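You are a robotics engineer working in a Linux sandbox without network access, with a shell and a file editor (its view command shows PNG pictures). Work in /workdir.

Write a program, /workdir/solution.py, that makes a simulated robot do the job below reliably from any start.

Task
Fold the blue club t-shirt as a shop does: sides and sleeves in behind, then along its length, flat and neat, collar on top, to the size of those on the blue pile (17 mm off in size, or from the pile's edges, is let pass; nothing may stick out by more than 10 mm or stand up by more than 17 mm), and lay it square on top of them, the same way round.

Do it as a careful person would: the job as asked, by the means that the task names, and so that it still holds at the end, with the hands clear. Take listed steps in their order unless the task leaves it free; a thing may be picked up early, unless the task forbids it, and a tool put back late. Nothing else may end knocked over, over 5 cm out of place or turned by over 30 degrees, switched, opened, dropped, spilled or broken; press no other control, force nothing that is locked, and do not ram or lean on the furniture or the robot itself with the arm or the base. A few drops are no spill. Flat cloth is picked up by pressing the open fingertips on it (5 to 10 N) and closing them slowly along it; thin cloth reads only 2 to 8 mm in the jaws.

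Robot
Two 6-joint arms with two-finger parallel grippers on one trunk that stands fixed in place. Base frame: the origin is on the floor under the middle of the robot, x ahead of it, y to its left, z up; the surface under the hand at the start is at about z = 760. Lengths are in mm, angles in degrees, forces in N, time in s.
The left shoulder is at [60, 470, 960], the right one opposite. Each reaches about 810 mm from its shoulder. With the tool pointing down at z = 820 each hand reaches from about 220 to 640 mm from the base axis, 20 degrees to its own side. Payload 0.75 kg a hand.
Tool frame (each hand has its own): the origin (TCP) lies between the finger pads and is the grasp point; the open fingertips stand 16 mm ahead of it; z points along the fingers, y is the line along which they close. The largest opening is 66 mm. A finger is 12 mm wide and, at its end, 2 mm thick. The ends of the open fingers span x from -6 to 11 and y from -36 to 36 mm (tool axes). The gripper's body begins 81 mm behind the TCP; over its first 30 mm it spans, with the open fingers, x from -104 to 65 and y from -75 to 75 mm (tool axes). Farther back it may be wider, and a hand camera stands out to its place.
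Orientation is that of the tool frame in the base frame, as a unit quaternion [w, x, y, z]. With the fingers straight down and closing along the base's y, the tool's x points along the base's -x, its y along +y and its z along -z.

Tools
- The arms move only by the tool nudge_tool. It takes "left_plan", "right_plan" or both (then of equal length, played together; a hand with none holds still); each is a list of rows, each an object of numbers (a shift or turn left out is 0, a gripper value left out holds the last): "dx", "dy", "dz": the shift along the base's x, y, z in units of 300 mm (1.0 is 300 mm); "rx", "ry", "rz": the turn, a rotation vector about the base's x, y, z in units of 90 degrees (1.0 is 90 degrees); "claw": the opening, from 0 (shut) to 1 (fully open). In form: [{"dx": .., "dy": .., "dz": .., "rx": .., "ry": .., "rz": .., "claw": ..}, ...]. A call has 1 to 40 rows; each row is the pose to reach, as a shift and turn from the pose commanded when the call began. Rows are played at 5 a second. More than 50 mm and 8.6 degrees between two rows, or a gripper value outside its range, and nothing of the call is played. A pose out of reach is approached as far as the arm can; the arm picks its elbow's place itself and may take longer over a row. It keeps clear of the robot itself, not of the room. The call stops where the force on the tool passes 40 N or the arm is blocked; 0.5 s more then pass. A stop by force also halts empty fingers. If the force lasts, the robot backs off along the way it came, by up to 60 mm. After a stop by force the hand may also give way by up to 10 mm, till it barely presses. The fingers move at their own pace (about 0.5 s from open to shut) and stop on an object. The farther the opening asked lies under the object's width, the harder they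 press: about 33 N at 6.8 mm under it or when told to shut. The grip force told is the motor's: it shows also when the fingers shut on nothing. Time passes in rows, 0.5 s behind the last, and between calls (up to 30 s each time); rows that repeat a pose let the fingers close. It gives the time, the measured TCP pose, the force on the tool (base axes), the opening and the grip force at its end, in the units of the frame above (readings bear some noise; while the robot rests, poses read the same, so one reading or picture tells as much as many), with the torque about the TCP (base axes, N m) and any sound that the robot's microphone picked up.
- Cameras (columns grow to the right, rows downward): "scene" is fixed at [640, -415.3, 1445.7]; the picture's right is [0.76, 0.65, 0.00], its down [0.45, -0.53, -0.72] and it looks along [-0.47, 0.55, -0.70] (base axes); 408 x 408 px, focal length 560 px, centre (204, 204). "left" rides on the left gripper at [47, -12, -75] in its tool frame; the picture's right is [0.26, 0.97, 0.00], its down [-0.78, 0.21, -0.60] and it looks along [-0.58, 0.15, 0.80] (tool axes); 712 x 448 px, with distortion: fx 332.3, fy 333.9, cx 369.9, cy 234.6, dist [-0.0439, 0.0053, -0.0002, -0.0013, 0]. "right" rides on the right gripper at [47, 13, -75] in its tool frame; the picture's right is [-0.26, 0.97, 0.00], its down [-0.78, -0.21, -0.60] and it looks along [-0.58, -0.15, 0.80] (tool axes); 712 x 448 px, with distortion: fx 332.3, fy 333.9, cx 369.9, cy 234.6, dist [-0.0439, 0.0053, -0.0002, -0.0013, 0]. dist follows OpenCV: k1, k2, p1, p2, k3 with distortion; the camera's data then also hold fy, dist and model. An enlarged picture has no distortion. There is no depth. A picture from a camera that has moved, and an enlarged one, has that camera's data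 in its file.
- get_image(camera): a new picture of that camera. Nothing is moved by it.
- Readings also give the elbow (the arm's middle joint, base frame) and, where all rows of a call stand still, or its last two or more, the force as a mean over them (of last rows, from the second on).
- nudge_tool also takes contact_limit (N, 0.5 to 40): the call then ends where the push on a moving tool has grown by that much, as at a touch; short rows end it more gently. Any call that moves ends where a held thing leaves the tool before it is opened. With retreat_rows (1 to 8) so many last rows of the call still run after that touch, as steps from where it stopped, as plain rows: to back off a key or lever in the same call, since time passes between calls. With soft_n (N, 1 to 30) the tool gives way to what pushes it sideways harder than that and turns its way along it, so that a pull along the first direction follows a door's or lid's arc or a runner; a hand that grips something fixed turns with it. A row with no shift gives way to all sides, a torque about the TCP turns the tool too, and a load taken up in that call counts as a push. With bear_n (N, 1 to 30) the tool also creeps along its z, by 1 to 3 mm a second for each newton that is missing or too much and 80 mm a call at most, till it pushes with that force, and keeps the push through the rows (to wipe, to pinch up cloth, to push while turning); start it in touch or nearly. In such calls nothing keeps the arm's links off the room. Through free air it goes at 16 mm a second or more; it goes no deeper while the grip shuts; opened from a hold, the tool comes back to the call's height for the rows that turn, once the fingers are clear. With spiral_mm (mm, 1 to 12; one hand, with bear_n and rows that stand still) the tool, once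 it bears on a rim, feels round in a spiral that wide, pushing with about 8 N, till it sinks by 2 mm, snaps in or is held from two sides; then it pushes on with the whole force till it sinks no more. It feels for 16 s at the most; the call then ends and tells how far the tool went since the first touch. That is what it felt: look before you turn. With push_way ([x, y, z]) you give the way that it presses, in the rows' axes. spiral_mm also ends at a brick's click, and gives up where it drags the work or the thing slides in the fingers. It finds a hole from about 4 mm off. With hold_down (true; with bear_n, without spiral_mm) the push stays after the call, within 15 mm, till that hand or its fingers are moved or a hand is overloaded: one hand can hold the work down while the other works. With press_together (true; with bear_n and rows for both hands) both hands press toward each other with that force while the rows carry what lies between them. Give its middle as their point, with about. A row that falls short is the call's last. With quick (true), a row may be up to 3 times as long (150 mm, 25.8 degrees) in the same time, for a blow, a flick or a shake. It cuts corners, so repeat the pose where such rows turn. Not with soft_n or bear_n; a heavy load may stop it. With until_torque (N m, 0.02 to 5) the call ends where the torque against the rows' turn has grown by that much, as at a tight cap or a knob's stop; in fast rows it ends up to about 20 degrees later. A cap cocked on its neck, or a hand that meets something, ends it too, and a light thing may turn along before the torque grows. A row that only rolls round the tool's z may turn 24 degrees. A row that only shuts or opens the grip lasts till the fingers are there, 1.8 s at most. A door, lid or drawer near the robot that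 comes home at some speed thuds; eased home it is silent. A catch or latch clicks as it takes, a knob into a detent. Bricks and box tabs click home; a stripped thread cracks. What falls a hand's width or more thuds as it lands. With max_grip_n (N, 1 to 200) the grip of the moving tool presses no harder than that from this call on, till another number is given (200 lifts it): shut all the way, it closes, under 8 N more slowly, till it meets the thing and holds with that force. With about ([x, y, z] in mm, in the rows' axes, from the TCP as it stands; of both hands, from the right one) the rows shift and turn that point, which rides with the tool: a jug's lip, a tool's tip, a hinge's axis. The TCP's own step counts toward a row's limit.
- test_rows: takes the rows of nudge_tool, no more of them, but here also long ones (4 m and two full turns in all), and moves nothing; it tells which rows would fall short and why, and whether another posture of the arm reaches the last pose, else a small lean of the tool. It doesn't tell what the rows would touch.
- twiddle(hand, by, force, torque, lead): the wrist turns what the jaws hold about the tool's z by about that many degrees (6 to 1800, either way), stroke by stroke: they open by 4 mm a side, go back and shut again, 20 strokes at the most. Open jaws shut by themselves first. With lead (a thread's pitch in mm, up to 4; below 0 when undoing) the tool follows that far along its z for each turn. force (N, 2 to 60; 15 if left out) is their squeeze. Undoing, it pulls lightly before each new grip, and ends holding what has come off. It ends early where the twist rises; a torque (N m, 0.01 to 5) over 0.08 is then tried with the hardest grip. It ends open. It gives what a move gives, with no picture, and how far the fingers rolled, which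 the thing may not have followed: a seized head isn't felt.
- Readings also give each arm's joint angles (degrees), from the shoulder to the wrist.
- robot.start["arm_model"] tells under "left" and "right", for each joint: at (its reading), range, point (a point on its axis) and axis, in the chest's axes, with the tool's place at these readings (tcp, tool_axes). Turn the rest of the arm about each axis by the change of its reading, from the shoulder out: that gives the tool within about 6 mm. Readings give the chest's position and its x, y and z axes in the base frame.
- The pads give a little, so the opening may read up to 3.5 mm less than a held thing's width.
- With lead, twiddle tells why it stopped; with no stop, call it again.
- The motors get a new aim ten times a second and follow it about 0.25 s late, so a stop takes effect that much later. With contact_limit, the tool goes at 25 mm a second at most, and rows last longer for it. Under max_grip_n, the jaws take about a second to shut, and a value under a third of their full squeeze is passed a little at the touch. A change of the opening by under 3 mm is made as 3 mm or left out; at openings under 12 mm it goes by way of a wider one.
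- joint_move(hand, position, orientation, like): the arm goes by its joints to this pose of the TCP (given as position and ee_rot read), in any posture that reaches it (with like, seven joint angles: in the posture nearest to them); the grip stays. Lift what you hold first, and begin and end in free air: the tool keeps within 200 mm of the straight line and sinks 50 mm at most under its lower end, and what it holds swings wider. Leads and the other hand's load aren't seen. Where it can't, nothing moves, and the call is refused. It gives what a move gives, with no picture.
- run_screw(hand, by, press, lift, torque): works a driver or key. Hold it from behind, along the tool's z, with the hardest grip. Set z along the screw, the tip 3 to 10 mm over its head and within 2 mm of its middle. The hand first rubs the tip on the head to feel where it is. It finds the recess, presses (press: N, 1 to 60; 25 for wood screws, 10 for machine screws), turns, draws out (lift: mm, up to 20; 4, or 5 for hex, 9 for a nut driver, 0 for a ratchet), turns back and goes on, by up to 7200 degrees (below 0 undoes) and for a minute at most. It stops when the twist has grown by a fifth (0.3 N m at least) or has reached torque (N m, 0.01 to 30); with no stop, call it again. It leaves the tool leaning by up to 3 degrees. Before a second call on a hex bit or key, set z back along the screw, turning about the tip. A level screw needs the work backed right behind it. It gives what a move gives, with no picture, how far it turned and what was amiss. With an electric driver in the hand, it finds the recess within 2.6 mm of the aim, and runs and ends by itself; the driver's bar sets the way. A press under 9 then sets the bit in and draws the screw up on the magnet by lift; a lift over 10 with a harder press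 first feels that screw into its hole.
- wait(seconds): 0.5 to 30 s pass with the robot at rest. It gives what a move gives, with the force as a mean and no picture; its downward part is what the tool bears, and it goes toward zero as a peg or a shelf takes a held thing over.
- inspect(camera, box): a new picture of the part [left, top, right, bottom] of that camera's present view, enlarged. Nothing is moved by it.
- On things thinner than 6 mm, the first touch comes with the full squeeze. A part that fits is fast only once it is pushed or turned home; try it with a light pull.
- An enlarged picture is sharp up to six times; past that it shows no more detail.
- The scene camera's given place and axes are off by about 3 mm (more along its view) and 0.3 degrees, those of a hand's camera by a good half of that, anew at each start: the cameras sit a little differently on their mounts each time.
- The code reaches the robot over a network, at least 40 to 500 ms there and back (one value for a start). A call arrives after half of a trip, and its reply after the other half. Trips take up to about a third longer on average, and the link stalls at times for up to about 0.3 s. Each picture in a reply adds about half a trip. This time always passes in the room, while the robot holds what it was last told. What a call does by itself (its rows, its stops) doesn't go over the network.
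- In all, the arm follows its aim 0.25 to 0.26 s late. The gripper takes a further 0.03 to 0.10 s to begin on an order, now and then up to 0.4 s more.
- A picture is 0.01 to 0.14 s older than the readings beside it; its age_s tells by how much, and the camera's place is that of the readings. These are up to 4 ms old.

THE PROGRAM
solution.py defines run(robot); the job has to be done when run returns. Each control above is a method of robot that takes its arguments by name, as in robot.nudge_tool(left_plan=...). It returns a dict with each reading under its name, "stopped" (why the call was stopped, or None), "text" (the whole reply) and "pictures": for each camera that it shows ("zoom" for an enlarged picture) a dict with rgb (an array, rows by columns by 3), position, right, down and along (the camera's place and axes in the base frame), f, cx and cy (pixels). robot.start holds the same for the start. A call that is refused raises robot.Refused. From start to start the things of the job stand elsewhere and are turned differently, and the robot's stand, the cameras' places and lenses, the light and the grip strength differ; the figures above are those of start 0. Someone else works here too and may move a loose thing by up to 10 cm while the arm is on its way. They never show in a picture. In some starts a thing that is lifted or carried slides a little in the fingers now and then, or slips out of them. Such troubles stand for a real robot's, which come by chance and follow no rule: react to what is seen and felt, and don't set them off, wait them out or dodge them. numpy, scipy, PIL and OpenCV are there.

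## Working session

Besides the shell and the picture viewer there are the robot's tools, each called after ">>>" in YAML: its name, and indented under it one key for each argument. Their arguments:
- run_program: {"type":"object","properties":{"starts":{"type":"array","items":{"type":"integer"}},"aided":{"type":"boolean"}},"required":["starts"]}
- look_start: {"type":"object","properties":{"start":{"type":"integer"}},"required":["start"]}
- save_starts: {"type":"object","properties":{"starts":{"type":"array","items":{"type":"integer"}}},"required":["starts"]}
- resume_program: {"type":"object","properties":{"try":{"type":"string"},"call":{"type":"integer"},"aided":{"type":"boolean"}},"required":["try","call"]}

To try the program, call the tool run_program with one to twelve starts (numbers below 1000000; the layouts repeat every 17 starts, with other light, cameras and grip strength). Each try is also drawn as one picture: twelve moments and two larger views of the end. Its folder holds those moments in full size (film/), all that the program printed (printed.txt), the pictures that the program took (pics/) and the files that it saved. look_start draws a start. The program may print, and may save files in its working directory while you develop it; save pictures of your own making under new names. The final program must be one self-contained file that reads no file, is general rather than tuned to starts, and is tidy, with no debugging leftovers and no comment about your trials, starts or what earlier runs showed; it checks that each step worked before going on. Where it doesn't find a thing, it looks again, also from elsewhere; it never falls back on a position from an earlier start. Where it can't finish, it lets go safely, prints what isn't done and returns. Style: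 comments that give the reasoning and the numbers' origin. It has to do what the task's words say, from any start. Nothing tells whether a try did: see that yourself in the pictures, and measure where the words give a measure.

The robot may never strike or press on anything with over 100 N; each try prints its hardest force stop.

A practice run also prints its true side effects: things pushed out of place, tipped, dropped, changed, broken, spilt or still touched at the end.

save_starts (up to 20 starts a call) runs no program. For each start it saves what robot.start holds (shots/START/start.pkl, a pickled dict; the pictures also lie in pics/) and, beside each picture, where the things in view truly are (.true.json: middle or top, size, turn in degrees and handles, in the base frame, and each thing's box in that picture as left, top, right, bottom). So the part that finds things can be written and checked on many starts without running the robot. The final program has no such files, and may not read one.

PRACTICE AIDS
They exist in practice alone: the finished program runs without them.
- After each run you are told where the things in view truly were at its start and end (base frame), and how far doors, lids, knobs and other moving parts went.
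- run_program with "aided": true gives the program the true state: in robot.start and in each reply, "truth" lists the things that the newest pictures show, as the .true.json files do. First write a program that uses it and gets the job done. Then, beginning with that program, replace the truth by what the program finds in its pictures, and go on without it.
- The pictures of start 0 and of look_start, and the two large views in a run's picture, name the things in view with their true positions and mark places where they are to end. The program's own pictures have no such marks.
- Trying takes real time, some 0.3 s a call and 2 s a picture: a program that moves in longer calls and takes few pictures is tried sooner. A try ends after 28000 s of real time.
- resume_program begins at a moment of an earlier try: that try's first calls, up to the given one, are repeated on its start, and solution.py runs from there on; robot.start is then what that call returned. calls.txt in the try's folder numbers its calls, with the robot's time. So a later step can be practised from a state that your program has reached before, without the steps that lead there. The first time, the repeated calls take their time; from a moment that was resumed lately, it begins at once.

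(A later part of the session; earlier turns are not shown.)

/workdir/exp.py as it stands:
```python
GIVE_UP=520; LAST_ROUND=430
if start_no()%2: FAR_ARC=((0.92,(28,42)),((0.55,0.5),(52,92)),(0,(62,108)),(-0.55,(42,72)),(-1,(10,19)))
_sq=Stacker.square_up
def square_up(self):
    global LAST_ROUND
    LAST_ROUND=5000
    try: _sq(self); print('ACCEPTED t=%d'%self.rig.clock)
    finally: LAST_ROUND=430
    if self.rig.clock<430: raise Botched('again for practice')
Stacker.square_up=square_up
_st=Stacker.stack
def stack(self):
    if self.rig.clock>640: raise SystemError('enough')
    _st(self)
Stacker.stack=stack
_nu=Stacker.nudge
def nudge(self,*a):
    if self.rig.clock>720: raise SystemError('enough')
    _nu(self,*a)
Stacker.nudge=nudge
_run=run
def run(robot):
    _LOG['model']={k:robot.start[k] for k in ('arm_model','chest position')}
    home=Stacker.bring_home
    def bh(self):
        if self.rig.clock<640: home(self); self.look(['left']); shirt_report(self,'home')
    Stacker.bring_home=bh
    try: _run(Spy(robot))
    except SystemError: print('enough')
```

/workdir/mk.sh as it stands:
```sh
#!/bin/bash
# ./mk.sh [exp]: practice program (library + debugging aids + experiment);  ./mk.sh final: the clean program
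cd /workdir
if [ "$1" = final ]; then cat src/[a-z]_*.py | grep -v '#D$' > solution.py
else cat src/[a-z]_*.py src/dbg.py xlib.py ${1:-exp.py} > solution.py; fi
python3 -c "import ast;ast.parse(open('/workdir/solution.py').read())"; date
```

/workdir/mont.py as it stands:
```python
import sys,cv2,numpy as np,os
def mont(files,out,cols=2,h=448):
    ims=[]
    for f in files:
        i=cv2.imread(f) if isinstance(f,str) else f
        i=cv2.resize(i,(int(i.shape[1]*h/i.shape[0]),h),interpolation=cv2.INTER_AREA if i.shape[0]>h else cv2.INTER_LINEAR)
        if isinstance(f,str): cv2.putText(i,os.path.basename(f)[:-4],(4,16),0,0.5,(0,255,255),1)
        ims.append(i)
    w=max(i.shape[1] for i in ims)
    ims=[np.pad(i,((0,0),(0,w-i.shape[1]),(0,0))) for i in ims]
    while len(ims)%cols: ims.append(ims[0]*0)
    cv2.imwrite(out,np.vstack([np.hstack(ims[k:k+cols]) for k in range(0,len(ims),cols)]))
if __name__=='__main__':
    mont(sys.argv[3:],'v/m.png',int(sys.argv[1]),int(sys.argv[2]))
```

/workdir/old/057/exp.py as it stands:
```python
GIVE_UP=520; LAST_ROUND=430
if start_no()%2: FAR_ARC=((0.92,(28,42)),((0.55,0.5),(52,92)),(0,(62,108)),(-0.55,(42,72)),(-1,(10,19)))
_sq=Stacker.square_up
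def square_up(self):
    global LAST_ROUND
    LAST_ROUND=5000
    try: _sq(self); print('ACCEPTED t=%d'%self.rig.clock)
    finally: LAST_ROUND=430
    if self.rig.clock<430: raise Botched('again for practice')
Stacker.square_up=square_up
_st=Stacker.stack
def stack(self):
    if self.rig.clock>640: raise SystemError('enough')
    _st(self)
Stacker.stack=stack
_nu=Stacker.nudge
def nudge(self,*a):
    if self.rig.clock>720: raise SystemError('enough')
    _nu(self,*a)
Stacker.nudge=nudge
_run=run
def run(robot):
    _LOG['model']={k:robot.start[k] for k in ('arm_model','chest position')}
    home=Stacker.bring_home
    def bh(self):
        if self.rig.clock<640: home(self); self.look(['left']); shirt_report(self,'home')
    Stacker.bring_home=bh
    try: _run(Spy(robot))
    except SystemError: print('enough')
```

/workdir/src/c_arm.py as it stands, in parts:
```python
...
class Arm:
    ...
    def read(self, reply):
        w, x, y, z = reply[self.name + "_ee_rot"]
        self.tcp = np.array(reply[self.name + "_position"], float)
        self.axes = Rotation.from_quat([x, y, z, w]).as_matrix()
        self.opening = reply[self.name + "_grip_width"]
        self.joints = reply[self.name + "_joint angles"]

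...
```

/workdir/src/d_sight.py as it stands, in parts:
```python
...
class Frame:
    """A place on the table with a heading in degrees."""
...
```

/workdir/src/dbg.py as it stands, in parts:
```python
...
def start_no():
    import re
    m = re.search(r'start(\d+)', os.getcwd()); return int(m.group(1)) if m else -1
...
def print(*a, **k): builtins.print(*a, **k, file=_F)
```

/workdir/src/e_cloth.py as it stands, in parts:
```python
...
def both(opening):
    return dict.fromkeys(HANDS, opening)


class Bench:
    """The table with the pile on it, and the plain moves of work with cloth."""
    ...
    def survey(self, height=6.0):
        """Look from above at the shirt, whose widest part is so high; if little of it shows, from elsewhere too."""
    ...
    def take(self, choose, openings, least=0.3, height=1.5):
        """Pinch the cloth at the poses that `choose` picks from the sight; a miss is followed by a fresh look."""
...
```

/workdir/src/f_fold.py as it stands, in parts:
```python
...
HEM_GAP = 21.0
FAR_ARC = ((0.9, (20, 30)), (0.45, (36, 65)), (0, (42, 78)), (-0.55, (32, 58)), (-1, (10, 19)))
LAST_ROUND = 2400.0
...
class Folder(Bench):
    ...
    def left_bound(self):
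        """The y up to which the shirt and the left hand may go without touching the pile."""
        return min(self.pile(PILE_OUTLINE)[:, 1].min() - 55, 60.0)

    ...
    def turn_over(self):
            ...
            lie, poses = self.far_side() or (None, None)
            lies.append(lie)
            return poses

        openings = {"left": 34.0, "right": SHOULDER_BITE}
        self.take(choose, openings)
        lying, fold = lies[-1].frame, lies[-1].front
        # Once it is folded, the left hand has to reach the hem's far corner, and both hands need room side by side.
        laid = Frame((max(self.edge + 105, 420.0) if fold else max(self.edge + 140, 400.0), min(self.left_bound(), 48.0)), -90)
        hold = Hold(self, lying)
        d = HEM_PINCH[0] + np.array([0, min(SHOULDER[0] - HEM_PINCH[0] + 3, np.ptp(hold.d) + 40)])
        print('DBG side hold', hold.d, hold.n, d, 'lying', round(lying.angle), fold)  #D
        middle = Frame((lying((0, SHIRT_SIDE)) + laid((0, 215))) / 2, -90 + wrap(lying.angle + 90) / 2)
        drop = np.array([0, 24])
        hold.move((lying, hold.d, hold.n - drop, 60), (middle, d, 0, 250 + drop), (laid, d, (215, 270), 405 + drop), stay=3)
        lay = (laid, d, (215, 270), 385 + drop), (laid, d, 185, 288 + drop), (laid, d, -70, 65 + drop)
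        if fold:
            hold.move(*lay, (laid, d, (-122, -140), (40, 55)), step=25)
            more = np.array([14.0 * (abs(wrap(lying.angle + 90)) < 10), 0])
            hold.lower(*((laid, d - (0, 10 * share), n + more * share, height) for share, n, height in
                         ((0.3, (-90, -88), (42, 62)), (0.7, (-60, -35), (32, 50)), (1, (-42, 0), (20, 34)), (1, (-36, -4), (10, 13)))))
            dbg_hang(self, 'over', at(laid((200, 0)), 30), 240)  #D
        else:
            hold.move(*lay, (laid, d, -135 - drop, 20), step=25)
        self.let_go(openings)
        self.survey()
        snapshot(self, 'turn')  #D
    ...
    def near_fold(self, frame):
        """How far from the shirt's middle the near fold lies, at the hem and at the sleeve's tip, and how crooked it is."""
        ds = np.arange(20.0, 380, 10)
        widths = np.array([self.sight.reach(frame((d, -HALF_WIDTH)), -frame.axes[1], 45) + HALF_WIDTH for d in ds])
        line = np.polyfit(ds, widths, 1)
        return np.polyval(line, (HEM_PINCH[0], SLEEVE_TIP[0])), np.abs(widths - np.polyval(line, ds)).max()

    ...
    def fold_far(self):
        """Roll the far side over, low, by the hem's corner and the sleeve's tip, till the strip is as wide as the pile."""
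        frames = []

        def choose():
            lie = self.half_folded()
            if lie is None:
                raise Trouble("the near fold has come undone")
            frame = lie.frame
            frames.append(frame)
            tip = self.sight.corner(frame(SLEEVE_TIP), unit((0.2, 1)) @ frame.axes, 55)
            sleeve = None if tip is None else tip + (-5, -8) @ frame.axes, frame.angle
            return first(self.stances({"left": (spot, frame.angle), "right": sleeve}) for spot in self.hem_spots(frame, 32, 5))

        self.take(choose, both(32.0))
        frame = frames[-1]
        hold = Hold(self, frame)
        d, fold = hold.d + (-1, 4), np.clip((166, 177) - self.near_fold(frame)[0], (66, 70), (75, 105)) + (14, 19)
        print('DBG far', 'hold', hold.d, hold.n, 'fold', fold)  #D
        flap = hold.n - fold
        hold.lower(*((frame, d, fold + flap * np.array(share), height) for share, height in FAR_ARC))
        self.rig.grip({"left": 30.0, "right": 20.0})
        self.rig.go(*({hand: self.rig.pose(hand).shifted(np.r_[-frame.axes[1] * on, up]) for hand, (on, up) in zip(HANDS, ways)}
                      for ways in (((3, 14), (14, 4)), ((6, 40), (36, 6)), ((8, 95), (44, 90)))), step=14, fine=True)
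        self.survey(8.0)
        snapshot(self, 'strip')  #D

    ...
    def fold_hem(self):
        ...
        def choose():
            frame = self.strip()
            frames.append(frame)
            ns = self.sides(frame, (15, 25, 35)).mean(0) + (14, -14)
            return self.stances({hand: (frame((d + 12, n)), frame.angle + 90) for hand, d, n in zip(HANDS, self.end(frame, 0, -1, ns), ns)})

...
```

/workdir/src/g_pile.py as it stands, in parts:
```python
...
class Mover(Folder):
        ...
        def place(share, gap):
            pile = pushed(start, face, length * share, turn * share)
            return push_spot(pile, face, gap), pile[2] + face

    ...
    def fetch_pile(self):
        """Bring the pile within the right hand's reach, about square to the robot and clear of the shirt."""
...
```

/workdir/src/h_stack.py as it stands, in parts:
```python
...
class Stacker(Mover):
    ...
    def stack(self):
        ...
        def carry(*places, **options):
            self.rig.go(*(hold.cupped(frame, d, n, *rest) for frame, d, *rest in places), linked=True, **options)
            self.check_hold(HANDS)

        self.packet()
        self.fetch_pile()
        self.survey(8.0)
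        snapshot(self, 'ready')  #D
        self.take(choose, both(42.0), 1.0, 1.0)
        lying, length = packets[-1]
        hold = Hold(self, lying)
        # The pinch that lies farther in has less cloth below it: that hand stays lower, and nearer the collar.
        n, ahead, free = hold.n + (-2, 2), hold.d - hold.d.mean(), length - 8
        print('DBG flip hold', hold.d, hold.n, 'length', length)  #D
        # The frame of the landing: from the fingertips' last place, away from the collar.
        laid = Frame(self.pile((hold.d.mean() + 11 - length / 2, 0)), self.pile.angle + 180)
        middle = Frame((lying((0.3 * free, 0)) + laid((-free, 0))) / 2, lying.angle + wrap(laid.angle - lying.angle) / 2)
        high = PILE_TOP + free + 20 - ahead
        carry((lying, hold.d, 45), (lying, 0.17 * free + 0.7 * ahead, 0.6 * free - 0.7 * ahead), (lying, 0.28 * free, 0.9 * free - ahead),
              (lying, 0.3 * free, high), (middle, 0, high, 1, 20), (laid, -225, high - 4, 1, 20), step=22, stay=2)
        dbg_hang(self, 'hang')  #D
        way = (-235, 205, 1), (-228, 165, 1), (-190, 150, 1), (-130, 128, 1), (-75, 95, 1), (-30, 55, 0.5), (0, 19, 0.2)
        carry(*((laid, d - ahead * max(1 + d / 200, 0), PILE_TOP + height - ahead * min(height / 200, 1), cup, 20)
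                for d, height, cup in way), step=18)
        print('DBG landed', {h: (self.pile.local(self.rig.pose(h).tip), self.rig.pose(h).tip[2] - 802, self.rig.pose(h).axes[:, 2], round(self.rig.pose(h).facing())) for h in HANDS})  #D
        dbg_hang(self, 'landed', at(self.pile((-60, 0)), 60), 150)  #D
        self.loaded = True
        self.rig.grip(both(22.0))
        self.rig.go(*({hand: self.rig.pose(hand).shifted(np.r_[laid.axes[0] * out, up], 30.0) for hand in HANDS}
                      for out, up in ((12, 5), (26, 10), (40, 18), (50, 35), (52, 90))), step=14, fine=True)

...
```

```bash
cd /workdir; cat src/b_view.py; cat src/dbg.py
```

```text
# ---------------------------------------------------------------- pictures

# Top views are drawn on one grid over the table: rows run along x, columns along y.
CELL = 1.5
GRID_ORIGIN = np.array([150.0, -810.0])
GRID_SHAPE = (520, 1000)

# Outlines of the fingers in the left camera, as tangents (right, down); the right
# camera is its mirror image. They are drawn a little wide, as the mounts vary.
OPEN_FINGERS = (
    [(-1.3, -0.27), (-0.30, -0.335), (-0.30, -0.21), (-0.90, 0.78), (-1.3, 0.78)],
    [(0.325, -0.175), (0.262, -0.07), (0.435, 0.78), (1.3, 0.78), (1.3, 0.30), (0.87, 0.13)],
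)
SHUT_FINGERS = (
    [(0.01, -0.26), (-0.30, -0.13), (-0.52, -0.16), (-0.67, -0.07), (-0.79, 0.20), (-0.80, 0.38),
     (-1.1, 0.78), (1.0, 0.78), (0.91, 0.35), (0.82, 0.13), (0.46, 0.05)],
)


def to_cells(xy):
    """Table coordinates to (column, row) of the grid."""
    return ((np.asarray(xy, float)[..., :2] - GRID_ORIGIN) / CELL)[..., ::-1]


def from_cells(cells):
    return np.asarray(cells, float)[..., ::-1] * CELL + GRID_ORIGIN


GRID_XY = from_cells(np.dstack(np.meshgrid(np.arange(GRID_SHAPE[1]),
                                           np.arange(GRID_SHAPE[0])))).astype(np.float32)


def blueness(rgb):
    """How much of a pixel's colour is blue over red, -1 to 1, whatever its brightness."""
    rgb = rgb.astype(np.float32)
    return (rgb[..., 2] - rgb[..., 0]) / (rgb[..., 2] + rgb[..., 0] + 16.0)


class View:
    """One picture with its camera; place and axes are corrected once it has been located."""

    def __init__(self, picture, camera, opening=None):
        self.camera = camera
        self.rgb = np.asarray(picture["rgb"])
        self.told_place = np.array(picture["position"], float)
        axes = np.array([picture["right"], picture["down"], picture["along"]], float).T
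        self.told_axes = Rotation.from_matrix(axes).as_matrix()
        self.place, self.axes = self.told_place.copy(), self.told_axes.copy()
        self.focal = np.array([picture["f"], picture.get("fy", picture["f"])], float)
        self.centre = np.array([picture["cx"], picture["cy"]], float)
        self.dist = np.array(picture.get("dist", np.zeros(5)), float)
        self.located = False
        self.clear = np.ones(self.rgb.shape[:2], np.uint8)
        if opening is not None:
            for outline in OPEN_FINGERS if opening > 60 else SHUT_FINGERS + OPEN_FINGERS * (opening > 12):
                outline = np.array(outline) * (1 if camera == "left" else -1, 1)
                cv2.fillPoly(self.clear, [np.int32(np.round(self.pixels(outline)))], 0)

    def pixels(self, tangents):
        x, y = tangents[..., 0], tangents[..., 1]
        k1, k2, p1, p2, k3 = self.dist.astype(x.dtype)
        r2 = np.minimum(x * x + y * y, 3.0)
        gain = 1 + r2 * (k1 + r2 * (k2 + r2 * k3))
        u = x * gain + 2 * p1 * x * y + p2 * (r2 + 2 * x * x)
        v = y * gain + 2 * p2 * x * y + p1 * (r2 + 2 * y * y)
        return np.stack([u, v], -1) * self.focal.astype(x.dtype) + self.centre.astype(x.dtype)

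    def tangents(self, points):
        """Directions of base-frame points in the camera; points behind it land far outside."""
        points = np.asarray(points)
        local = (points - self.place.astype(points.dtype)) @ self.axes.astype(points.dtype)
        return np.where(local[..., 2:] > 5, local[..., :2] / np.maximum(local[..., 2:], 5), 3)

    def project(self, points):
        return self.pixels(self.tangents(points))

    def rays(self, pixels):
        matrix = np.array([[self.focal[0], 0, self.centre[0]], [0, self.focal[1], self.centre[1]], [0, 0, 1]])
        flat = cv2.undistortPoints(np.asarray(pixels, float).reshape(-1, 1, 2), matrix, self.dist)[:, 0]
        return np.c_[flat, np.ones(len(flat))] @ self.axes.T

    def on_plane(self, pixels, height=0.0):
        rays = self.rays(pixels)
        return (self.place + rays * ((TABLE_Z + height - self.place[2]) / rays[:, 2:]))[:, :2]

    def from_above(self, height=0.0):
        """The picture redrawn on the grid: colours, what is seen, and mm per pixel there."""
        points = np.dstack([GRID_XY, np.full(GRID_SHAPE, TABLE_Z + height, np.float32)])
        uv = np.ascontiguousarray(self.project(points), np.float32)
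        colours = cv2.remap(self.rgb, uv, None, cv2.INTER_LINEAR)
        seen = cv2.remap(self.clear * 255, uv, None, cv2.INTER_LINEAR) > 250
        offset = points - self.place.astype(np.float32)
        reach = np.linalg.norm(offset, axis=2)
        depth = np.maximum(offset @ self.axes[:, 2].astype(np.float32), 1)
        coarse = np.sqrt(depth ** 3 / max(self.place[2] - TABLE_Z - height, 1)) / self.focal[0]
        return colours, seen & (reach < 4 * (self.place[2] - TABLE_Z)), coarse.astype(np.float32)

    def pattern(self):
        """The table cover's pattern from above, free of the lighting, and where it shows."""
        colours, seen, coarse = self.from_above()
        smooth = cv2.GaussianBlur(colours, (0, 0), 1.0)
        blue = shrink(blueness(smooth) > 0.15, 3)
        lit = cv2.blur(smooth.max(2), (9, 9)) > 14
        seen = shrink(seen & lit & ~grow(blue, 7), 1) & (coarse < 4.5)
        weight = seen.astype(np.float32)
        green = np.log(smooth[..., 1].astype(np.float32) + 12)
        mean = cv2.GaussianBlur(green * weight, (0, 0), 6) / (cv2.GaussianBlur(weight, (0, 0), 6) + 1e-6)
        return (green - mean) * weight, seen, coarse


def match_patches(pattern, seen, reference, known, search, half=14, most=110):
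    """Pairs of table points that show the same piece of pattern in two top views."""
    size = (2 * half + 1,) * 2
    whole = cv2.blur(seen.astype(np.float32), size) > 0.97
    whole &= cv2.blur(pattern * pattern, size) > 0.08 ** 2
    whole &= cv2.blur(known.astype(np.float32), size) > 0.8
    margin = half + search
    whole[:margin] = whole[-margin - 1:] = whole[:, :margin] = whole[:, -margin - 1:] = False
    stride = max(6, int(np.sqrt(whole.sum() / most)))
    pairs = []
    for row, col in np.argwhere(whole[::stride, ::stride]) * stride:
        patch = pattern[row - half:row + half + 1, col - half:col + half + 1]
        area = reference[row - margin:row + margin + 1, col - margin:col + margin + 1]
        score = cv2.matchTemplate(area, patch, cv2.TM_CCOEFF_NORMED)
        _, best, _, (u, v) = cv2.minMaxLoc(score)
        if best < 0.55 or not (0 < u < 2 * search and 0 < v < 2 * search):
            continue
        du = (score[v, u + 1] - score[v, u - 1]) / (2 * (2 * best - score[v, u + 1] - score[v, u - 1]) + 1e-9)
        dv = (score[v + 1, u] - score[v - 1, u]) / (2 * (2 * best - score[v + 1, u] - score[v - 1, u]) + 1e-9)
        pairs.append([(col, row), (col + u + du - search, row + v + dv - search)])
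    return from_cells(np.array(pairs, float).reshape(-1, 2, 2))


def consistent(pairs, tolerance):
    """The pairs that one mapping between two views of a plane explains."""
    if len(pairs) < 8:
        return pairs[:0]
    _, good = cv2.findHomography(pairs[:, 0], pairs[:, 1], cv2.RANSAC, tolerance)
    good = np.zeros(len(pairs), bool) if good is None else good[:, 0] > 0
    return pairs[good] if good.sum() >= max(8, 0.3 * len(pairs)) else pairs[:0]


def local_rays(view, xy):
    return (np.c_[xy, np.full(len(xy), TABLE_Z)] - view.place) @ view.axes


def hit_table(place, axes, rays):
    rays = rays @ axes.T
    return place[:2] + rays[:, :2] * ((TABLE_Z - place[2]) / rays[:, 2:])


class TableMap:
    """The pattern of the table cover as a map, on which every later picture is located.

    The arms' readings are degrees off, which is centimetres on the table; the
    pattern gives a camera's place to about a millimetre.
    """

    def __init__(self, views):
        for search, tolerance in ((40, 5.0), (10, 2.5), (4, 1.5)):
            links = self.adjust(views, search, tolerance)
        self.sum = np.zeros(GRID_SHAPE, np.float32)
        self.weight = np.zeros(GRID_SHAPE, np.float32)
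        for view, count in zip(views, links):
            view.located = count >= 25
            if view.located:
                self.add(view)

    @staticmethod
    def adjust(views, search, tolerance):
        """Move all cameras till their pictures agree; the told poses are weak anchors."""
        tops = [view.pattern() for view in views]
        ties, links = [], np.zeros(len(views), int)
        for i in range(len(views)):
            for j in range(i):
                pairs = consistent(match_patches(*tops[i][:2], *tops[j][:2], search, most=50), tolerance)
                if len(pairs):
                    ties.append((i, j, local_rays(views[i], pairs[:, 0]), local_rays(views[j], pairs[:, 1])))
                    links[[i, j]] += len(pairs)
        # Errors of the told poses as the robot's description gives them (mm, radians).
        slack = np.array([[3] * 3 + [0.005] * 3 if v.camera == "scene" else [7] * 3 + [0.07] * 3 for v in views])

        now = np.array([np.r_[v.place - v.told_place, rotvec(v.axes @ v.told_axes.T)] for v in views])

        def poses(x):
            moves = now + x.reshape(-1, 6) * slack
            return [(v.told_place + d[:3], rot(d[3:]) @ v.told_axes) for v, d in zip(views, moves)]

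        def misfit(x):
            cameras = poses(x)
            gaps = [(hit_table(*cameras[i], a) - hit_table(*cameras[j], b)).ravel() for i, j, a, b in ties]
            return np.concatenate([gap / np.sqrt(1 + np.abs(gap)) for gap in gaps] + [x + (now / slack).ravel()])

        for view, pose in zip(views, poses(least_squares(misfit, np.zeros(now.size), max_nfev=15).x)):
            view.place, view.axes = pose
        return links

    def add(self, view, only_new=False):
        pattern, seen, coarse = view.pattern()
        weight = seen / np.maximum(coarse, 1.0) ** 4
        if only_new:
            weight[self.weight > 0] *= 0.05
        self.sum += pattern * weight
        self.weight += weight

    def locate(self, view, search=30):
        """Correct a view's pose by the map; it keeps its predicted pose if too little pattern shows."""
        reference = self.sum / (self.weight + 1e-9)
        place, axes = view.place, view.axes
        slack = np.array([6.0] * 3 + [0.03] * 3)
        for reach, tolerance in ((search, 4.0), (5, 1.5)):
            pattern, seen, _ = view.pattern()
            pairs = consistent(match_patches(pattern, seen, reference, self.weight > 0, reach), tolerance)
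            if len(pairs) < 12:
                view.place, view.axes = place, axes
                return False
            rays = local_rays(view, pairs[:, 0])

            def misfit(x):
                d = x * slack
                return np.r_[(hit_table(place + d[:3], rot(d[3:]) @ axes, rays) - pairs[:, 1]).ravel(), x]

            fit = least_squares(misfit, np.zeros(6))
            view.place, view.axes = place + (fit.x * slack)[:3], rot((fit.x * slack)[3:]) @ axes
        view.located = True
        return True


def top_view(views, height=0.0):
    """One picture from above, each spot taken from the views that show it best."""
    total = np.zeros(GRID_SHAPE + (3,), np.float32)
    weights = np.zeros(GRID_SHAPE, np.float32)
    for view in views:
        colours, seen, coarse = view.from_above(height)
        inward = np.minimum(cv2.distanceTransform(seen.astype(np.uint8), cv2.DIST_L2, 3) / 15, 1)
        weight = inward ** 2 / np.maximum(coarse, 0.7) ** 6
        total += colours * weight[..., None]
        weights += weight
    return (total / (weights[..., None] + 1e-12)).astype(np.uint8), weights > 0


import pickle, time, os
np.set_printoptions(precision=1, suppress=True, linewidth=160)
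_LOG = dict(n=0, t0=time.time(), truth=None, clock=0)
class Spy:
    def __init__(s, robot):
        s._r = robot; s.start = robot.start; s.Refused = robot.Refused; s.calls = 0
        _LOG['truth'] = robot.start.get('truth')
    def __getattr__(s, name):
        fn = getattr(s._r, name)
        def call(**kw):
            t = time.time(); r = fn(**kw); s.calls += 1; _LOG['calls'] = _LOG.get('calls', 0) + 1
            if r.get('truth'): _LOG['truth'] = r['truth'] + [t for t in _LOG['truth'] or [] if t['name'] not in [u['name'] for u in r['truth']]]
            if 'left_position' in r:
                _LOG['clock'] = r['clock']
                hs = [h for h in HANDS if h + '_plan' in kw] or HANDS
                extra = [l for l in r['text'].split('\n') if not l.startswith(('left_', 'right_', 'chest', 'clock', 'left joints', 'right joints'))]
                opts = {k: v for k, v in kw.items() if not k.endswith('_plan')}
                print(f"   #{_LOG['calls']} t={r['clock']} real={time.time()-t:.0f} n={len(kw.get(hs[0]+'_plan', []))} {opts or ''}",
                      *[f"{h[0]}:{r[h+'_position']} w={r[h+'_grip_width']} F={r[h+'_ft_force']}" for h in hs], ' | '.join(extra)[:260], *([r[h+'_joint angles'] for h in hs] if 'out of reach' in r['text'] else []))
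            return r
        return call
def shirt_truth():
    for t in _LOG['truth'] or []:
        if t['name'].startswith('blue'): return t
def save_state(name, obj):
    pickle.dump((obj, _LOG.get('calls', 0)), open(name + '.pkl', 'wb'))
def save_top(name, views, marks=(), height=0.0):
    im, _ = top_view(views, height)
    im = np.ascontiguousarray(im[..., ::-1])
    for k, p in enumerate(marks):
        c = tuple(np.int32(np.round(to_cells(p))))
        cv2.circle(im, c, 3, [(0,255,0),(0,255,255),(255,0,255),(255,255,0),(255,255,255)][k % 5], -1)
    im = np.ascontiguousarray(im[::-1, ::-1])
    for y in range(-700, 700, 100): cv2.putText(im, str(y), (int(999 - (y + 810) / CELL) - 12, 515), 0, 0.35, (255, 255, 255), 1)
    for x in range(200, 900, 100): cv2.putText(im, str(x), (200, int(519 - (x - 150) / CELL) + 4), 0, 0.35, (255, 255, 255), 1)
    cv2.imwrite(name + '.png', im[40:, 195:930])

def dump_rig(rig, name='state', **extra):
    d = dict(sum=rig.map.sum, weight=rig.map.weight, model=_LOG['model'], calls=_LOG.get('calls', 0), extra=extra,
             arms={h: dict(a.__dict__, aim=a.aim.__dict__) for h, a in rig.arms.items()})
    pickle.dump(d, open(name + '.pkl', 'wb')); print('state', name, 'after call', d['calls'])
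def new_rig(robot, path=None):
    robot = Spy(robot)
    if path is None:
        _LOG['model'] = {k: robot.start[k] for k in ('arm_model', 'chest position')}
        return Rig(robot)
    d = pickle.load(open(path, 'rb'))
    _LOG['model'] = d['model']; _LOG['calls'] = d['calls']
    st = dict(robot.start)
    if 'left_position' not in st: st = dict(robot.wait(seconds=0.5))
    st.update(d['model']); robot.start = st
    rig = Rig(robot)
    rig.map = TableMap.__new__(TableMap); rig.map.sum, rig.map.weight = d['sum'], d['weight']
    for h, a in d['arms'].items():
        if isinstance(a, dict): rig.arms[h].__dict__.update(a); rig.arms[h].aim = Pose(**a['aim'])
        else: rig.arms[h].sightings, rig.arms[h].moves, rig.arms[h].aim = a[0], a[1], Pose(*a[2])
    rig.extra = d['extra']
    return rig
def dump_views(name, views, **extra):
    pickle.dump(([v.__dict__ for v in views], _LOG['truth'], extra), open(name + '.views', 'wb'))
def start_no():
    import re
    m = re.search(r'start(\d+)', os.getcwd()); return int(m.group(1)) if m else -1
import builtins
_F = open('log.txt', 'a', buffering=1) if os.path.basename(os.getcwd()) != 'workdir' else None
def print(*a, **k): builtins.print(*a, **k, file=_F)
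```

```bash
cd /workdir; python3 - <<'E'
import re
def sub(f,a,b):
    s=open(f).read(); assert s.count(a)==1,(f,a,s.count(a)); open(f,'w').write(s.replace(a,b))
f='src/f_fold.py'
sub(f,"FAR_ARC = ((0.9, (20, 30)), (0.45, (36, 65)), (0, (42, 78)), (-0.55, (32, 58)), (-1, (10, 19)))","FAR_ARC = ((0.92, (28, 42)), ((0.55, 0.5), (52, 92)), (0, (62, 108)), (-0.55, (42, 72)), (-1, (10, 19)))")
sub(f,"""        laid = Frame((max(self.edge + 105, 420.0) if fold else max(self.edge + 140, 400.0), min(self.left_bound(), 48.0)), -90)
""","""        place = (max(self.edge + 106, 400.0), np.interp(self.edge, (295, 340), (0, 14))) if fold else (max(self.edge + 140, 400.0), 40.0)
        laid = Frame((place[0], min(place[1], self.left_bound())), -90)
""")
sub(f,"more = np.array([14.0 *","more = np.array([8.0 *")
sub(f,"np.clip((166, 177) - self.near_fold(frame)[0], (66, 70), (75, 105))","np.clip((169, 177) - self.near_fold(frame)[0], (68, 70), (88, 105))")
sub(f,"mean(0) + (14, -14)","mean(0) + (16, -16)")
f='src/h_stack.py'
sub(f,"self.take(choose, both(42.0), 1.0, 1.0)","self.take(choose, both(42.0), 2.9, 1.0)")
sub(f,"(-30, 55, 0.5), (0, 19, 0.2)","(-30, 55, 0.5), (0, np.array([19, 23]), 0.2)")
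sub(f,"ahead * min(height / 200, 1)","ahead * np.minimum(height / 200, 1)")
s=open('exp.py').read()
s=re.sub(r"if start_no\(\)%2: FAR_ARC.*\n","""_ll=Bench.lay_line
def lay_line(self,*a):
    _ll(self,*a)
    if start_no() in (87,90,94,97,99,101) and self.home is None:
        try: self.fetch_pile()
        finally: self.survey()
Bench.lay_line=lay_line
""",s)
s=s.replace("GIVE_UP=520; LAST_ROUND=430","GIVE_UP=540; LAST_ROUND=430")
open('exp.py','w').write(s)
E
cat exp.py | head -12; grep -h "^DBG pinch" runs/05[67]_start*/log.txt | wc -l; for d in runs/05[067]_start*; do grep -v '^   #' $d/log.txt | grep -B1 'DBG flip hold' | grep 'DBG pinch' | python3 -c "
import sys,re
for l in sys.stdin: print('$d'[5:], re.findall(r'\]\), ([0-9.]+),',l), end='; ')"; done; echo; ./mk.sh
```

```text
GIVE_UP=540; LAST_ROUND=430
_ll=Bench.lay_line
def lay_line(self,*a):
    _ll(self,*a)
    if start_no() in (87,90,94,97,99,101) and self.home is None:
        try: self.fetch_pile()
        finally: self.survey()
Bench.lay_line=lay_line
_sq=Stacker.square_up
def square_up(self):
    global LAST_ROUND
    LAST_ROUND=5000
298
050_start34 ['7.5', '5.5']; 050_start36 ['6.5', '4.1']; 050_start37 ['5.3', '7.7']; 050_start41 ['7.9', '7.9']; 050_start46 ['7.2', '7.8']; 050_start48 ['6.4', '5.2']; 050_start49 ['6.3', '6.9']; 050_start50 ['9.5', '6.8']; 056_start52 ['5.3', '4.4']; 056_start53 ['6.1', '5.7']; 056_start55 ['6.1', '7.2']; 056_start57 ['2.2', '6.3']; 056_start58 ['5.4', '7.2']; 056_start60 ['5.2', '6.2']; 056_start63 ['3.9', '6.4']; 057_start68 ['7.0', '5.5']; 057_start69 ['4.9', '5.9']; 057_start72 ['4.7', '6.6']; 057_start73 ['2.5', '7.8']; 057_start75 ['5.2', '7.3']; 057_start77 ['6.2', '5.7']; 057_start78 ['5.1', '8.6']; 057_start81 ['4.1', '7.2']; 057_start84 ['8.6', '6.2']; 
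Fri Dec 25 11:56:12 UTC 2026
```

```bash
cd /workdir; cat t57.py | head -30; time python3 t57.py 056 2>&1 | cut -c1-260; cat res.sh
```

```text
import re,glob
for d in sorted(glob.glob('runs/%s_start*'%__import__('sys').argv[1])):
    L=[l for l in open(d+'/log.txt') if not l.startswith('   #')]
    for i,l in enumerate(L):
        if l.startswith('EXAM') and 'reach' in l:
            c=L[i+2]; p=L[i+1]
            if 'corners' not in c: continue
            g=lambda a,b,s:re.sub(r'\s+',' ',s[s.index(a)+len(a):s.index(b)]).strip()
            print(d[5:8],d[-2:],l[5:9],'reach',g('reach','tags',l),'tags',g('tags',' h ',l),'h',g(' h ','cork',l),'ask',g('askew','far',l),'| corners',g('corners','own',c).replace('.0',''),'neck',g('neck','top',c),'top',c.split('top')[-1].strip())
056 52 0723 reach [148. 100. 100. 110.] tags [4. 0. 0. 2.] h 40.0 ask 13.1 | corners [[-92, 81], [-94, -79], [132, -46], [125, 94]] neck [123.4 38.7] top 39.0
056 52 0760 reach [146. 100. 100. 110.] tags [2. 0. 0. 6.] h 40.0 ask 13.4 | corners [[-93, 81], [-93, -79], [132, -46], [125, 94]] neck [123.4 38.7] top 39.0
056 52 0796 reach [146. 110. 100. 98.] tags [0. 0. 0. 2.] h 38.0 ask 15.2 | corners [[-92, 81], [-92, -80], [134, -46], [126, 94]] neck [123.9 39.4] top 39.0
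056 52 0841 reach [148. 108. 100. 98.] tags [2. 0. 0. 2.] h 38.0 ask 15.1 | corners [[-92, 81], [-92, -80], [134, -46], [126, 94]] neck [123.9 39.4] top 39.0
056 52 0875 reach [142. 98. 104. 116.] tags [0. 0. 0. 2.] h 38.0 ask 11.4 | corners [[-92, 78], [-87, -88], [138, -45], [99, 111]] neck [123.3 35.7] top 38.0
056 52 0910 reach [142. 98. 104. 114.] tags [2. 0. 0. 2.] h 38.0 ask 11.8 | corners [[-92, 79], [-94, -83], [138, -45], [99, 111]] neck [122.3 35.8] top 39.0
056 53 0553 reach [110. 104. 112. 94.] tags [0. 2. 0. 2.] h 36.0 ask 1.5 | corners [[-111, 86], [-102, -95], [105, -77], [86, 100]] neck [104.5 7.5] top 36.0
056 55 0681 reach [116. 98. 106. 98.] tags [4. 2. 4. 0.] h 38.0 ask 1.5 | corners [[-105, -80], [82, -99], [105, 88], [-103, 82]] neck [101.7 10.6] top 38.0
056 57 0378 reach [130. 116. 108. 106.] tags [4. 0. 0. 0.] h 40.0 ask 1.1 | corners [[-103, 74], [-87, -95], [119, -86], [84, 114]] neck [123.6 -7.5] top 38.0
056 57 0413 reach [128. 114. 108. 106.] tags [2. 0. 0. 0.] h 40.0 ask 0.3 | corners [[-88, -95], [118, -87], [76, 115], [-102, 75]] neck [122.7 -9.6] top 40.0
056 57 0447 reach [128. 114. 106. 106.] tags [2. 0. 0. 0.] h 40.0 ask 0.2 | corners [[-88, -95], [118, -87], [76, 115], [-101, 75]] neck [122.7 -9.6] top 40.0
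056 57 0489 reach [128. 114. 106. 106.] tags [2. 0. 0. 0.] h 42.0 ask 0.3 | corners [[-88, -95], [118, -87], [76, 115], [-101, 75]] neck [122.7 -9.6] top 40.0
056 57 0520 reach [128. 114. 106. 106.] tags [2. 2. 0. 0.] h 40.0 ask 0.0 | corners [[-88, -95], [118, -88], [76, 114], [-101, 75]] neck [122.7 -10.6] top 40.0
056 57 0551 reach [128. 112. 106. 108.] tags [2. 0. 0. 0.] h 42.0 ask 1.1 | corners [[-88, -95], [118, -87], [68, 122], [-101, 74]] neck [123. -10.4] top 40.0
056 58 0617 reach [112. 88. 102. 112.] tags [2. 0. 0. 6.] h 40.0 ask 1.3 | corners [[-106, 87], [-111, -76], [59, -108], [96, 91]] neck [107.3 14.1] top 41.0
056 58 0650 reach [106. 100. 118. 98.] tags [ 0. 0. 14. 4.] h 40.0 ask 7.2 | corners [[-105, 87], [-113, -76], [54, -111], [97, 88]] neck [106.9 10.4] top 41.0
056 58 0685 reach [110. 100. 96. 98.] tags [0. 0. 2. 4.] h 40.0 ask 8.5 | corners [[-102, 84], [-109, -79], [56, -112], [97, 88]] neck [109.1 11.1] top 41.0
056 58 0725 reach [110. 100. 96. 98.] tags [0. 0. 4. 4.] h 40.0 ask 8.4 | corners [[-102, 84], [-109, -79], [56, -112], [97, 88]] neck [109.1 11.1] top 41.0
056 60 0354 reach [112. 102. 112. 92.] tags [0. 0. 0. 0.] h 34.0 ask 4.2 | corners [[-115, 74], [-92, -88], [108, -76], [90, 107]] neck [103.9 19.3] top 34.0
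056 60 0390 reach [112. 92. 112. 94.] tags [0. 0. 0. 2.] h 36.0 ask 2.8 | corners [[-114, 74], [-93, -89], [108, -77], [98, 92]] neck [105.1 16.4] top 34.0
056 63 0400 reach [104. 94. 116. 104.] tags [0. 0. 0. 2.] h 40.0 ask -5.5 | corners [[-101, 83], [-109, -90], [96, -84], [76, 96]] neck [95.9 -4.7] top 40.0
056 63 0441 reach [104. 96. 112. 104.] tags [0. 2. 0. 0.] h 40.0 ask -3.2 | corners [[-100, 83], [-106, -90], [97, -83], [77, 97]] neck [96. -3.7] top 40.0
056 63 0491 reach [104. 94. 112. 102.] tags [0. 0. 0. 0.] h 38.0 ask -3.1 | corners [[-100, 83], [-106, -90], [97, -83], [77, 97]] neck [96. -3.7] top 40.0
#!/bin/bash
# ./res.sh RUN...: results of experiment runs
cd /workdir; F=""; for r in "$@"; do for d in runs/${r}_*; do echo "== $d"; grep -E "^EXAM|_exam corners|TROUBLE|DBG landed|DBG close" $d/log.txt | sed -E 's/np.float64\(([0-9]+)\.[0-9]+\)/\1/g; s/array//g; s/located.*//' | cut -c1-230; tail -n 3 $d/printed.txt; F="$F $(ls $d/*_exam.png | head -1)"; done; done; python3 mont.py 2 450 $F; date
real	0m0.044s
user	0m0.031s
sys	0m0.018s
```

>>> run_program:
  starts: [85,87,89,90,91,92,94,95,97,98,99,101]
  aided: true

```text
start 85: the program ran to its end; ended at 690 s after 302 calls; force stops 2, the hardest at 44 N; side effects: club pile was pushed out of place; picture: runs/058_start85/film.png
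truly, at the start (base frame, mm): blue club t-shirt middle [469.0, 9.0, 782.0], its own corners (two of the hem, then the upper outer ends) [[516.0, 38.0, 763.0], [466.0, 3.0, 762.0], [429.0, 66.0, 761.0], [527.0, -99.0, 762.0]], the middle of its top edge [428.0, -32.0, 762.0], 22% lying open; folded club t-shirt middle [572.0, 216.0, 791.0], turned -89.0 degrees; folded club t-shirt middle [582.0, 219.0, 770.0], turned -92.0 degrees
truly, at the end (base frame, mm): blue club t-shirt middle [403.0, -111.0, 773.0], its own corners (two of the hem, then the upper outer ends) [[392.0, -211.0, 764.0], [450.0, -211.0, 764.0], [344.0, -130.0, 781.0], [397.0, -164.0, 766.0]], the middle of its top edge [426.0, -215.0, 762.0], 24% lying open; folded club t-shirt middle [392.0, 173.0, 791.0], turned -84.0 degrees; folded club t-shirt middle [416.0, 224.0, 770.0], turned -76.0 degrees

start 87: the program ran to its end; ended at 596 s after 242 calls; force stops 0; side effects: none; picture: runs/058_start87/film.png
truly, at the start (base frame, mm): blue club t-shirt middle [405.0, 153.0, 782.0], its own corners (two of the hem, then the upper outer ends) [[442.0, 194.0, 763.0], [404.0, 146.0, 762.0], [351.0, 196.0, 761.0], [492.0, 65.0, 762.0]], the middle of its top edge [377.0, 102.0, 762.0], 22% lying open; folded club t-shirt middle [506.0, 416.0, 791.0], turned -65.0 degrees; folded club t-shirt middle [513.0, 422.0, 770.0], turned -68.0 degrees
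truly, at the end (base frame, mm): blue club t-shirt middle [492.0, 427.0, 816.0], its own corners (two of the hem, then the upper outer ends) [[557.0, 503.0, 807.0], [594.0, 419.0, 807.0], [509.0, 460.0, 807.0], [548.0, 488.0, 823.0]], the middle of its top edge [597.0, 472.0, 803.0], 29% lying open
truly, parts that move: clipper lever turns from 0 (shut) to 16 (open) degrees: -0 at the start, -0 to -0 on the way, -0 at the end; pliers handle turns from 0 (shut) to 32 (open) degrees: -0 at the start, -0 to -0 on the way, -0 at the end

start 89: the program ran to its end; ended at 651 s after 232 calls; force stops 0; side effects: none; picture: runs/058_start89/film.png
truly, at the start (base frame, mm): blue club t-shirt middle [406.0, 44.0, 782.0], its own corners (two of the hem, then the upper outer ends) [[444.0, 84.0, 763.0], [404.0, 37.0, 762.0], [353.0, 90.0, 761.0], [488.0, -47.0, 762.0]], the middle of its top edge [376.0, -5.0, 762.0], 22% lying open; folded club t-shirt middle [464.0, 293.0, 791.0], turned -117.0 degrees; folded club t-shirt middle [472.0, 297.0, 770.0], turned -120.0 degrees
truly, at the end (base frame, mm): blue club t-shirt middle [400.0, -117.0, 775.0], its own corners (two of the hem, then the upper outer ends) [[396.0, -211.0, 764.0], [436.0, -230.0, 770.0], [376.0, -143.0, 777.0], [405.0, -146.0, 765.0]], the middle of its top edge [403.0, -221.0, 762.0], 26% lying open; folded club t-shirt middle [464.0, 293.0, 791.0], turned -117.0 degrees

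start 90: the program ran to its end; ended at 713 s after 316 calls; force stops 0; side effects: none; picture: runs/058_start90/film.png
truly, at the start (base frame, mm): blue club t-shirt middle [409.0, 146.0, 782.0], its own corners (two of the hem, then the upper outer ends) [[457.0, 174.0, 763.0], [406.0, 140.0, 762.0], [371.0, 204.0, 761.0], [464.0, 36.0, 762.0]], the middle of its top edge [367.0, 107.0, 762.0], 22% lying open; folded club t-shirt middle [492.0, 453.0, 791.0], turned -86.0 degrees; folded club t-shirt middle [504.0, 459.0, 770.0], turned -89.0 degrees
truly, at the end (base frame, mm): blue club t-shirt middle [392.0, -120.0, 774.0], its own corners (two of the hem, then the upper outer ends) [[382.0, -201.0, 763.0], [444.0, -228.0, 767.0], [356.0, -151.0, 779.0], [398.0, -170.0, 766.0]], the middle of its top edge [401.0, -221.0, 762.0], 24% lying open
truly, parts that move: clipper lever turns from 0 (shut) to 16 (open) degrees: -0 at the start, -0 to -0 on the way, -0 at the end; pliers handle turns from 0 (shut) to 32 (open) degrees: -0 at the start, -0 to -0 on the way, -0 at the end

start 91: the program ran to its end; ended at 547 s after 222 calls; force stops 0; side effects: none; picture: runs/058_start91/film.png
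truly, at the start (base frame, mm): blue club t-shirt middle [382.0, -31.0, 782.0], its own corners (two of the hem, then the upper outer ends) [[434.0, -14.0, 763.0], [377.0, -36.0, 762.0], [358.0, 35.0, 761.0], [410.0, -150.0, 762.0]], the middle of its top edge [332.0, -59.0, 762.0], 22% lying open; folded club t-shirt middle [427.0, 360.0, 791.0], turned -92.0 degrees; folded club t-shirt middle [437.0, 360.0, 770.0], turned -95.0 degrees
truly, at the end (base frame, mm): blue club t-shirt middle [419.0, 377.0, 817.0], its own corners (two of the hem, then the upper outer ends) [[513.0, 441.0, 810.0], [513.0, 338.0, 810.0], [455.0, 415.0, 814.0], [494.0, 406.0, 811.0]], the middle of its top edge [532.0, 366.0, 803.0], 27% lying open; folded club t-shirt middle [424.0, 368.0, 791.0], turned -88.0 degrees
truly, parts that move: pliers handle turns from 0 (shut) to 32 (open) degrees: -0 at the start, -0 to -0 on the way, -0 at the end

start 92: the program ran to its end; ended at 604 s after 254 calls; force stops 0; side effects: none; picture: runs/058_start92/film.png
truly, at the start (base frame, mm): blue club t-shirt middle [445.0, -115.0, 782.0], its own corners (two of the hem, then the upper outer ends) [[493.0, -87.0, 763.0], [442.0, -121.0, 762.0], [407.0, -57.0, 761.0], [501.0, -225.0, 762.0]], the middle of its top edge [403.0, -154.0, 762.0], 22% lying open; folded club t-shirt middle [476.0, 192.0, 791.0], turned -103.0 degrees; folded club t-shirt middle [485.0, 191.0, 770.0], turned -106.0 degrees
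truly, at the end (base frame, mm): blue club t-shirt middle [323.0, -189.0, 777.0], its own corners (two of the hem, then the upper outer ends) [[400.0, -33.0, 764.0], [307.0, 1.0, 767.0], [322.0, -294.0, 789.0], [276.0, -329.0, 769.0]], the middle of its top edge [327.0, -367.0, 766.0], 40% lying open

start 94: the program ran to its end; ended at 653 s after 267 calls; force stops 0; side effects: none; picture: runs/058_start94/film.png
truly, at the start (base frame, mm): blue club t-shirt middle [440.0, -72.0, 782.0], its own corners (two of the hem, then the upper outer ends) [[494.0, -60.0, 763.0], [435.0, -76.0, 762.0], [422.0, -4.0, 761.0], [459.0, -193.0, 762.0]], the middle of its top edge [388.0, -96.0, 762.0], 22% lying open; folded club t-shirt middle [474.0, 309.0, 791.0], turned -114.0 degrees; folded club t-shirt middle [483.0, 314.0, 770.0], turned -116.0 degrees
truly, at the end (base frame, mm): blue club t-shirt middle [417.0, -250.0, 771.0], its own corners (two of the hem, then the upper outer ends) [[497.0, -162.0, 779.0], [345.0, -27.0, 772.0], [601.0, -182.0, 766.0], [319.0, -465.0, 785.0]], the middle of its top edge [485.0, -388.0, 774.0], 57% lying open
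truly, parts that move: pliers handle turns from 0 (shut) to 32 (open) degrees: -0 at the start, -0 to -0 on the way, -0 at the end; clipper lever turns from 0 (shut) to 16 (open) degrees: -0 at the start, -0 to -0 on the way, -0 at the end

start 95: the program ran to its end; ended at 564 s after 206 calls; force stops 0; side effects: none; picture: runs/058_start95/film.png
truly, at the start (base frame, mm): blue club t-shirt middle [447.0, 16.0, 782.0], its own corners (two of the hem, then the upper outer ends) [[502.0, 19.0, 763.0], [441.0, 12.0, 762.0], [440.0, 86.0, 761.0], [446.0, -107.0, 761.0]], the middle of its top edge [392.0, 1.0, 762.0], 22% lying open; folded club t-shirt middle [503.0, 250.0, 791.0], turned -95.0 degrees; folded club t-shirt middle [513.0, 248.0, 770.0], turned -98.0 degrees
truly, at the end (base frame, mm): blue club t-shirt middle [424.0, -231.0, 768.0], its own corners (two of the hem, then the upper outer ends) [[351.0, -1.0, 764.0], [540.0, -29.0, 762.0], [612.0, -321.0, 767.0], [383.0, -374.0, 769.0]], the middle of its top edge [394.0, -420.0, 762.0], 69% lying open

start 97: the program ran to its end; ended at 623 s after 230 calls; force stops 0; side effects: none; picture: runs/058_start97/film.png
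truly, at the start (base frame, mm): blue club t-shirt middle [456.0, -50.0, 782.0], its own corners (two of the hem, then the upper outer ends) [[507.0, -28.0, 763.0], [451.0, -55.0, 762.0], [425.0, 13.0, 761.0], [495.0, -166.0, 762.0]], the middle of its top edge [409.0, -83.0, 762.0], 22% lying open; folded club t-shirt middle [488.0, 257.0, 791.0], turned -72.0 degrees; folded club t-shirt middle [497.0, 267.0, 770.0], turned -74.0 degrees
truly, at the end (base frame, mm): blue club t-shirt middle [417.0, -140.0, 768.0], its own corners (two of the hem, then the upper outer ends) [[574.0, -245.0, 772.0], [325.0, -396.0, 763.0], [569.0, -164.0, 769.0], [461.0, 67.0, 773.0]], the middle of its top edge [381.0, 21.0, 762.0], 55% lying open
truly, parts that move: clipper lever turns from 0 (shut) to 16 (open) degrees: -0 at the start, -0 to -0 on the way, -0 at the end

start 98: the program ran to its end; ended at 709 s after 293 calls; force stops 0; side effects: club pile was pushed out of place; picture: runs/058_start98/film.png
truly, at the start (base frame, mm): blue club t-shirt middle [498.0, 87.0, 782.0], its own corners (two of the hem, then the upper outer ends) [[543.0, 119.0, 763.0], [495.0, 80.0, 762.0], [455.0, 141.0, 761.0], [563.0, -18.0, 762.0]], the middle of its top edge [460.0, 44.0, 762.0], 22% lying open; folded club t-shirt middle [594.0, 359.0, 791.0], turned -64.0 degrees; folded club t-shirt middle [601.0, 364.0, 770.0], turned -67.0 degrees
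truly, at the end (base frame, mm): blue club t-shirt middle [456.0, 164.0, 816.0], its own corners (two of the hem, then the upper outer ends) [[560.0, 170.0, 812.0], [543.0, 116.0, 810.0], [466.0, 184.0, 815.0], [517.0, 199.0, 828.0]], the middle of its top edge [562.0, 157.0, 809.0], 26% lying open
truly, parts that move: clipper lever turns from 0 (shut) to 16 (open) degrees: -0 at the start, -0 to -0 on the way, -0 at the end

start 99: the program ran to its end; ended at 694 s after 293 calls; force stops 0; side effects: none; picture: runs/058_start99/film.png
truly, at the start (base frame, mm): blue club t-shirt middle [490.0, -12.0, 782.0], its own corners (two of the hem, then the upper outer ends) [[539.0, 14.0, 763.0], [486.0, -18.0, 762.0], [454.0, 48.0, 761.0], [539.0, -125.0, 762.0]], the middle of its top edge [446.0, -49.0, 762.0], 22% lying open; folded club t-shirt middle [577.0, 222.0, 791.0], turned -107.0 degrees; folded club t-shirt middle [587.0, 223.0, 770.0], turned -109.0 degrees
truly, at the end (base frame, mm): blue club t-shirt middle [364.0, -203.0, 778.0], its own corners (two of the hem, then the upper outer ends) [[538.0, -228.0, 772.0], [312.0, -439.0, 764.0], [318.0, -378.0, 765.0], [302.0, 16.0, 769.0]], the middle of its top edge [386.0, -150.0, 779.0], 36% lying open
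truly, parts that move: clipper lever turns from 0 (shut) to 16 (open) degrees: -0 at the start, -0 to -0 on the way, -0 at the end

start 101: the program ran to its end; ended at 625 s after 224 calls; force stops 0; side effects: none; picture: runs/058_start101/film.png
truly, at the start (base frame, mm): blue club t-shirt middle [414.0, 24.0, 782.0], its own corners (two of the hem, then the upper outer ends) [[463.0, 50.0, 763.0], [410.0, 18.0, 762.0], [378.0, 84.0, 761.0], [464.0, -88.0, 762.0]], the middle of its top edge [370.0, -13.0, 762.0], 22% lying open; folded club t-shirt middle [532.0, 238.0, 791.0], turned -116.0 degrees; folded club t-shirt middle [541.0, 242.0, 770.0], turned -119.0 degrees
truly, at the end (base frame, mm): blue club t-shirt middle [423.0, -226.0, 766.0], its own corners (two of the hem, then the upper outer ends) [[370.0, -7.0, 773.0], [537.0, -4.0, 763.0], [635.0, -317.0, 762.0], [386.0, -361.0, 765.0]], the middle of its top edge [402.0, -422.0, 762.0], 72% lying open
truly, parts that move: pliers handle turns from 0 (shut) to 32 (open) degrees: -0 at the start, -0 to -0 on the way, -0 at the end; clipper lever turns from 0 (shut) to 16 (open) degrees: -0 at the start, -0 to -0 on the way, -0 at the end
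```

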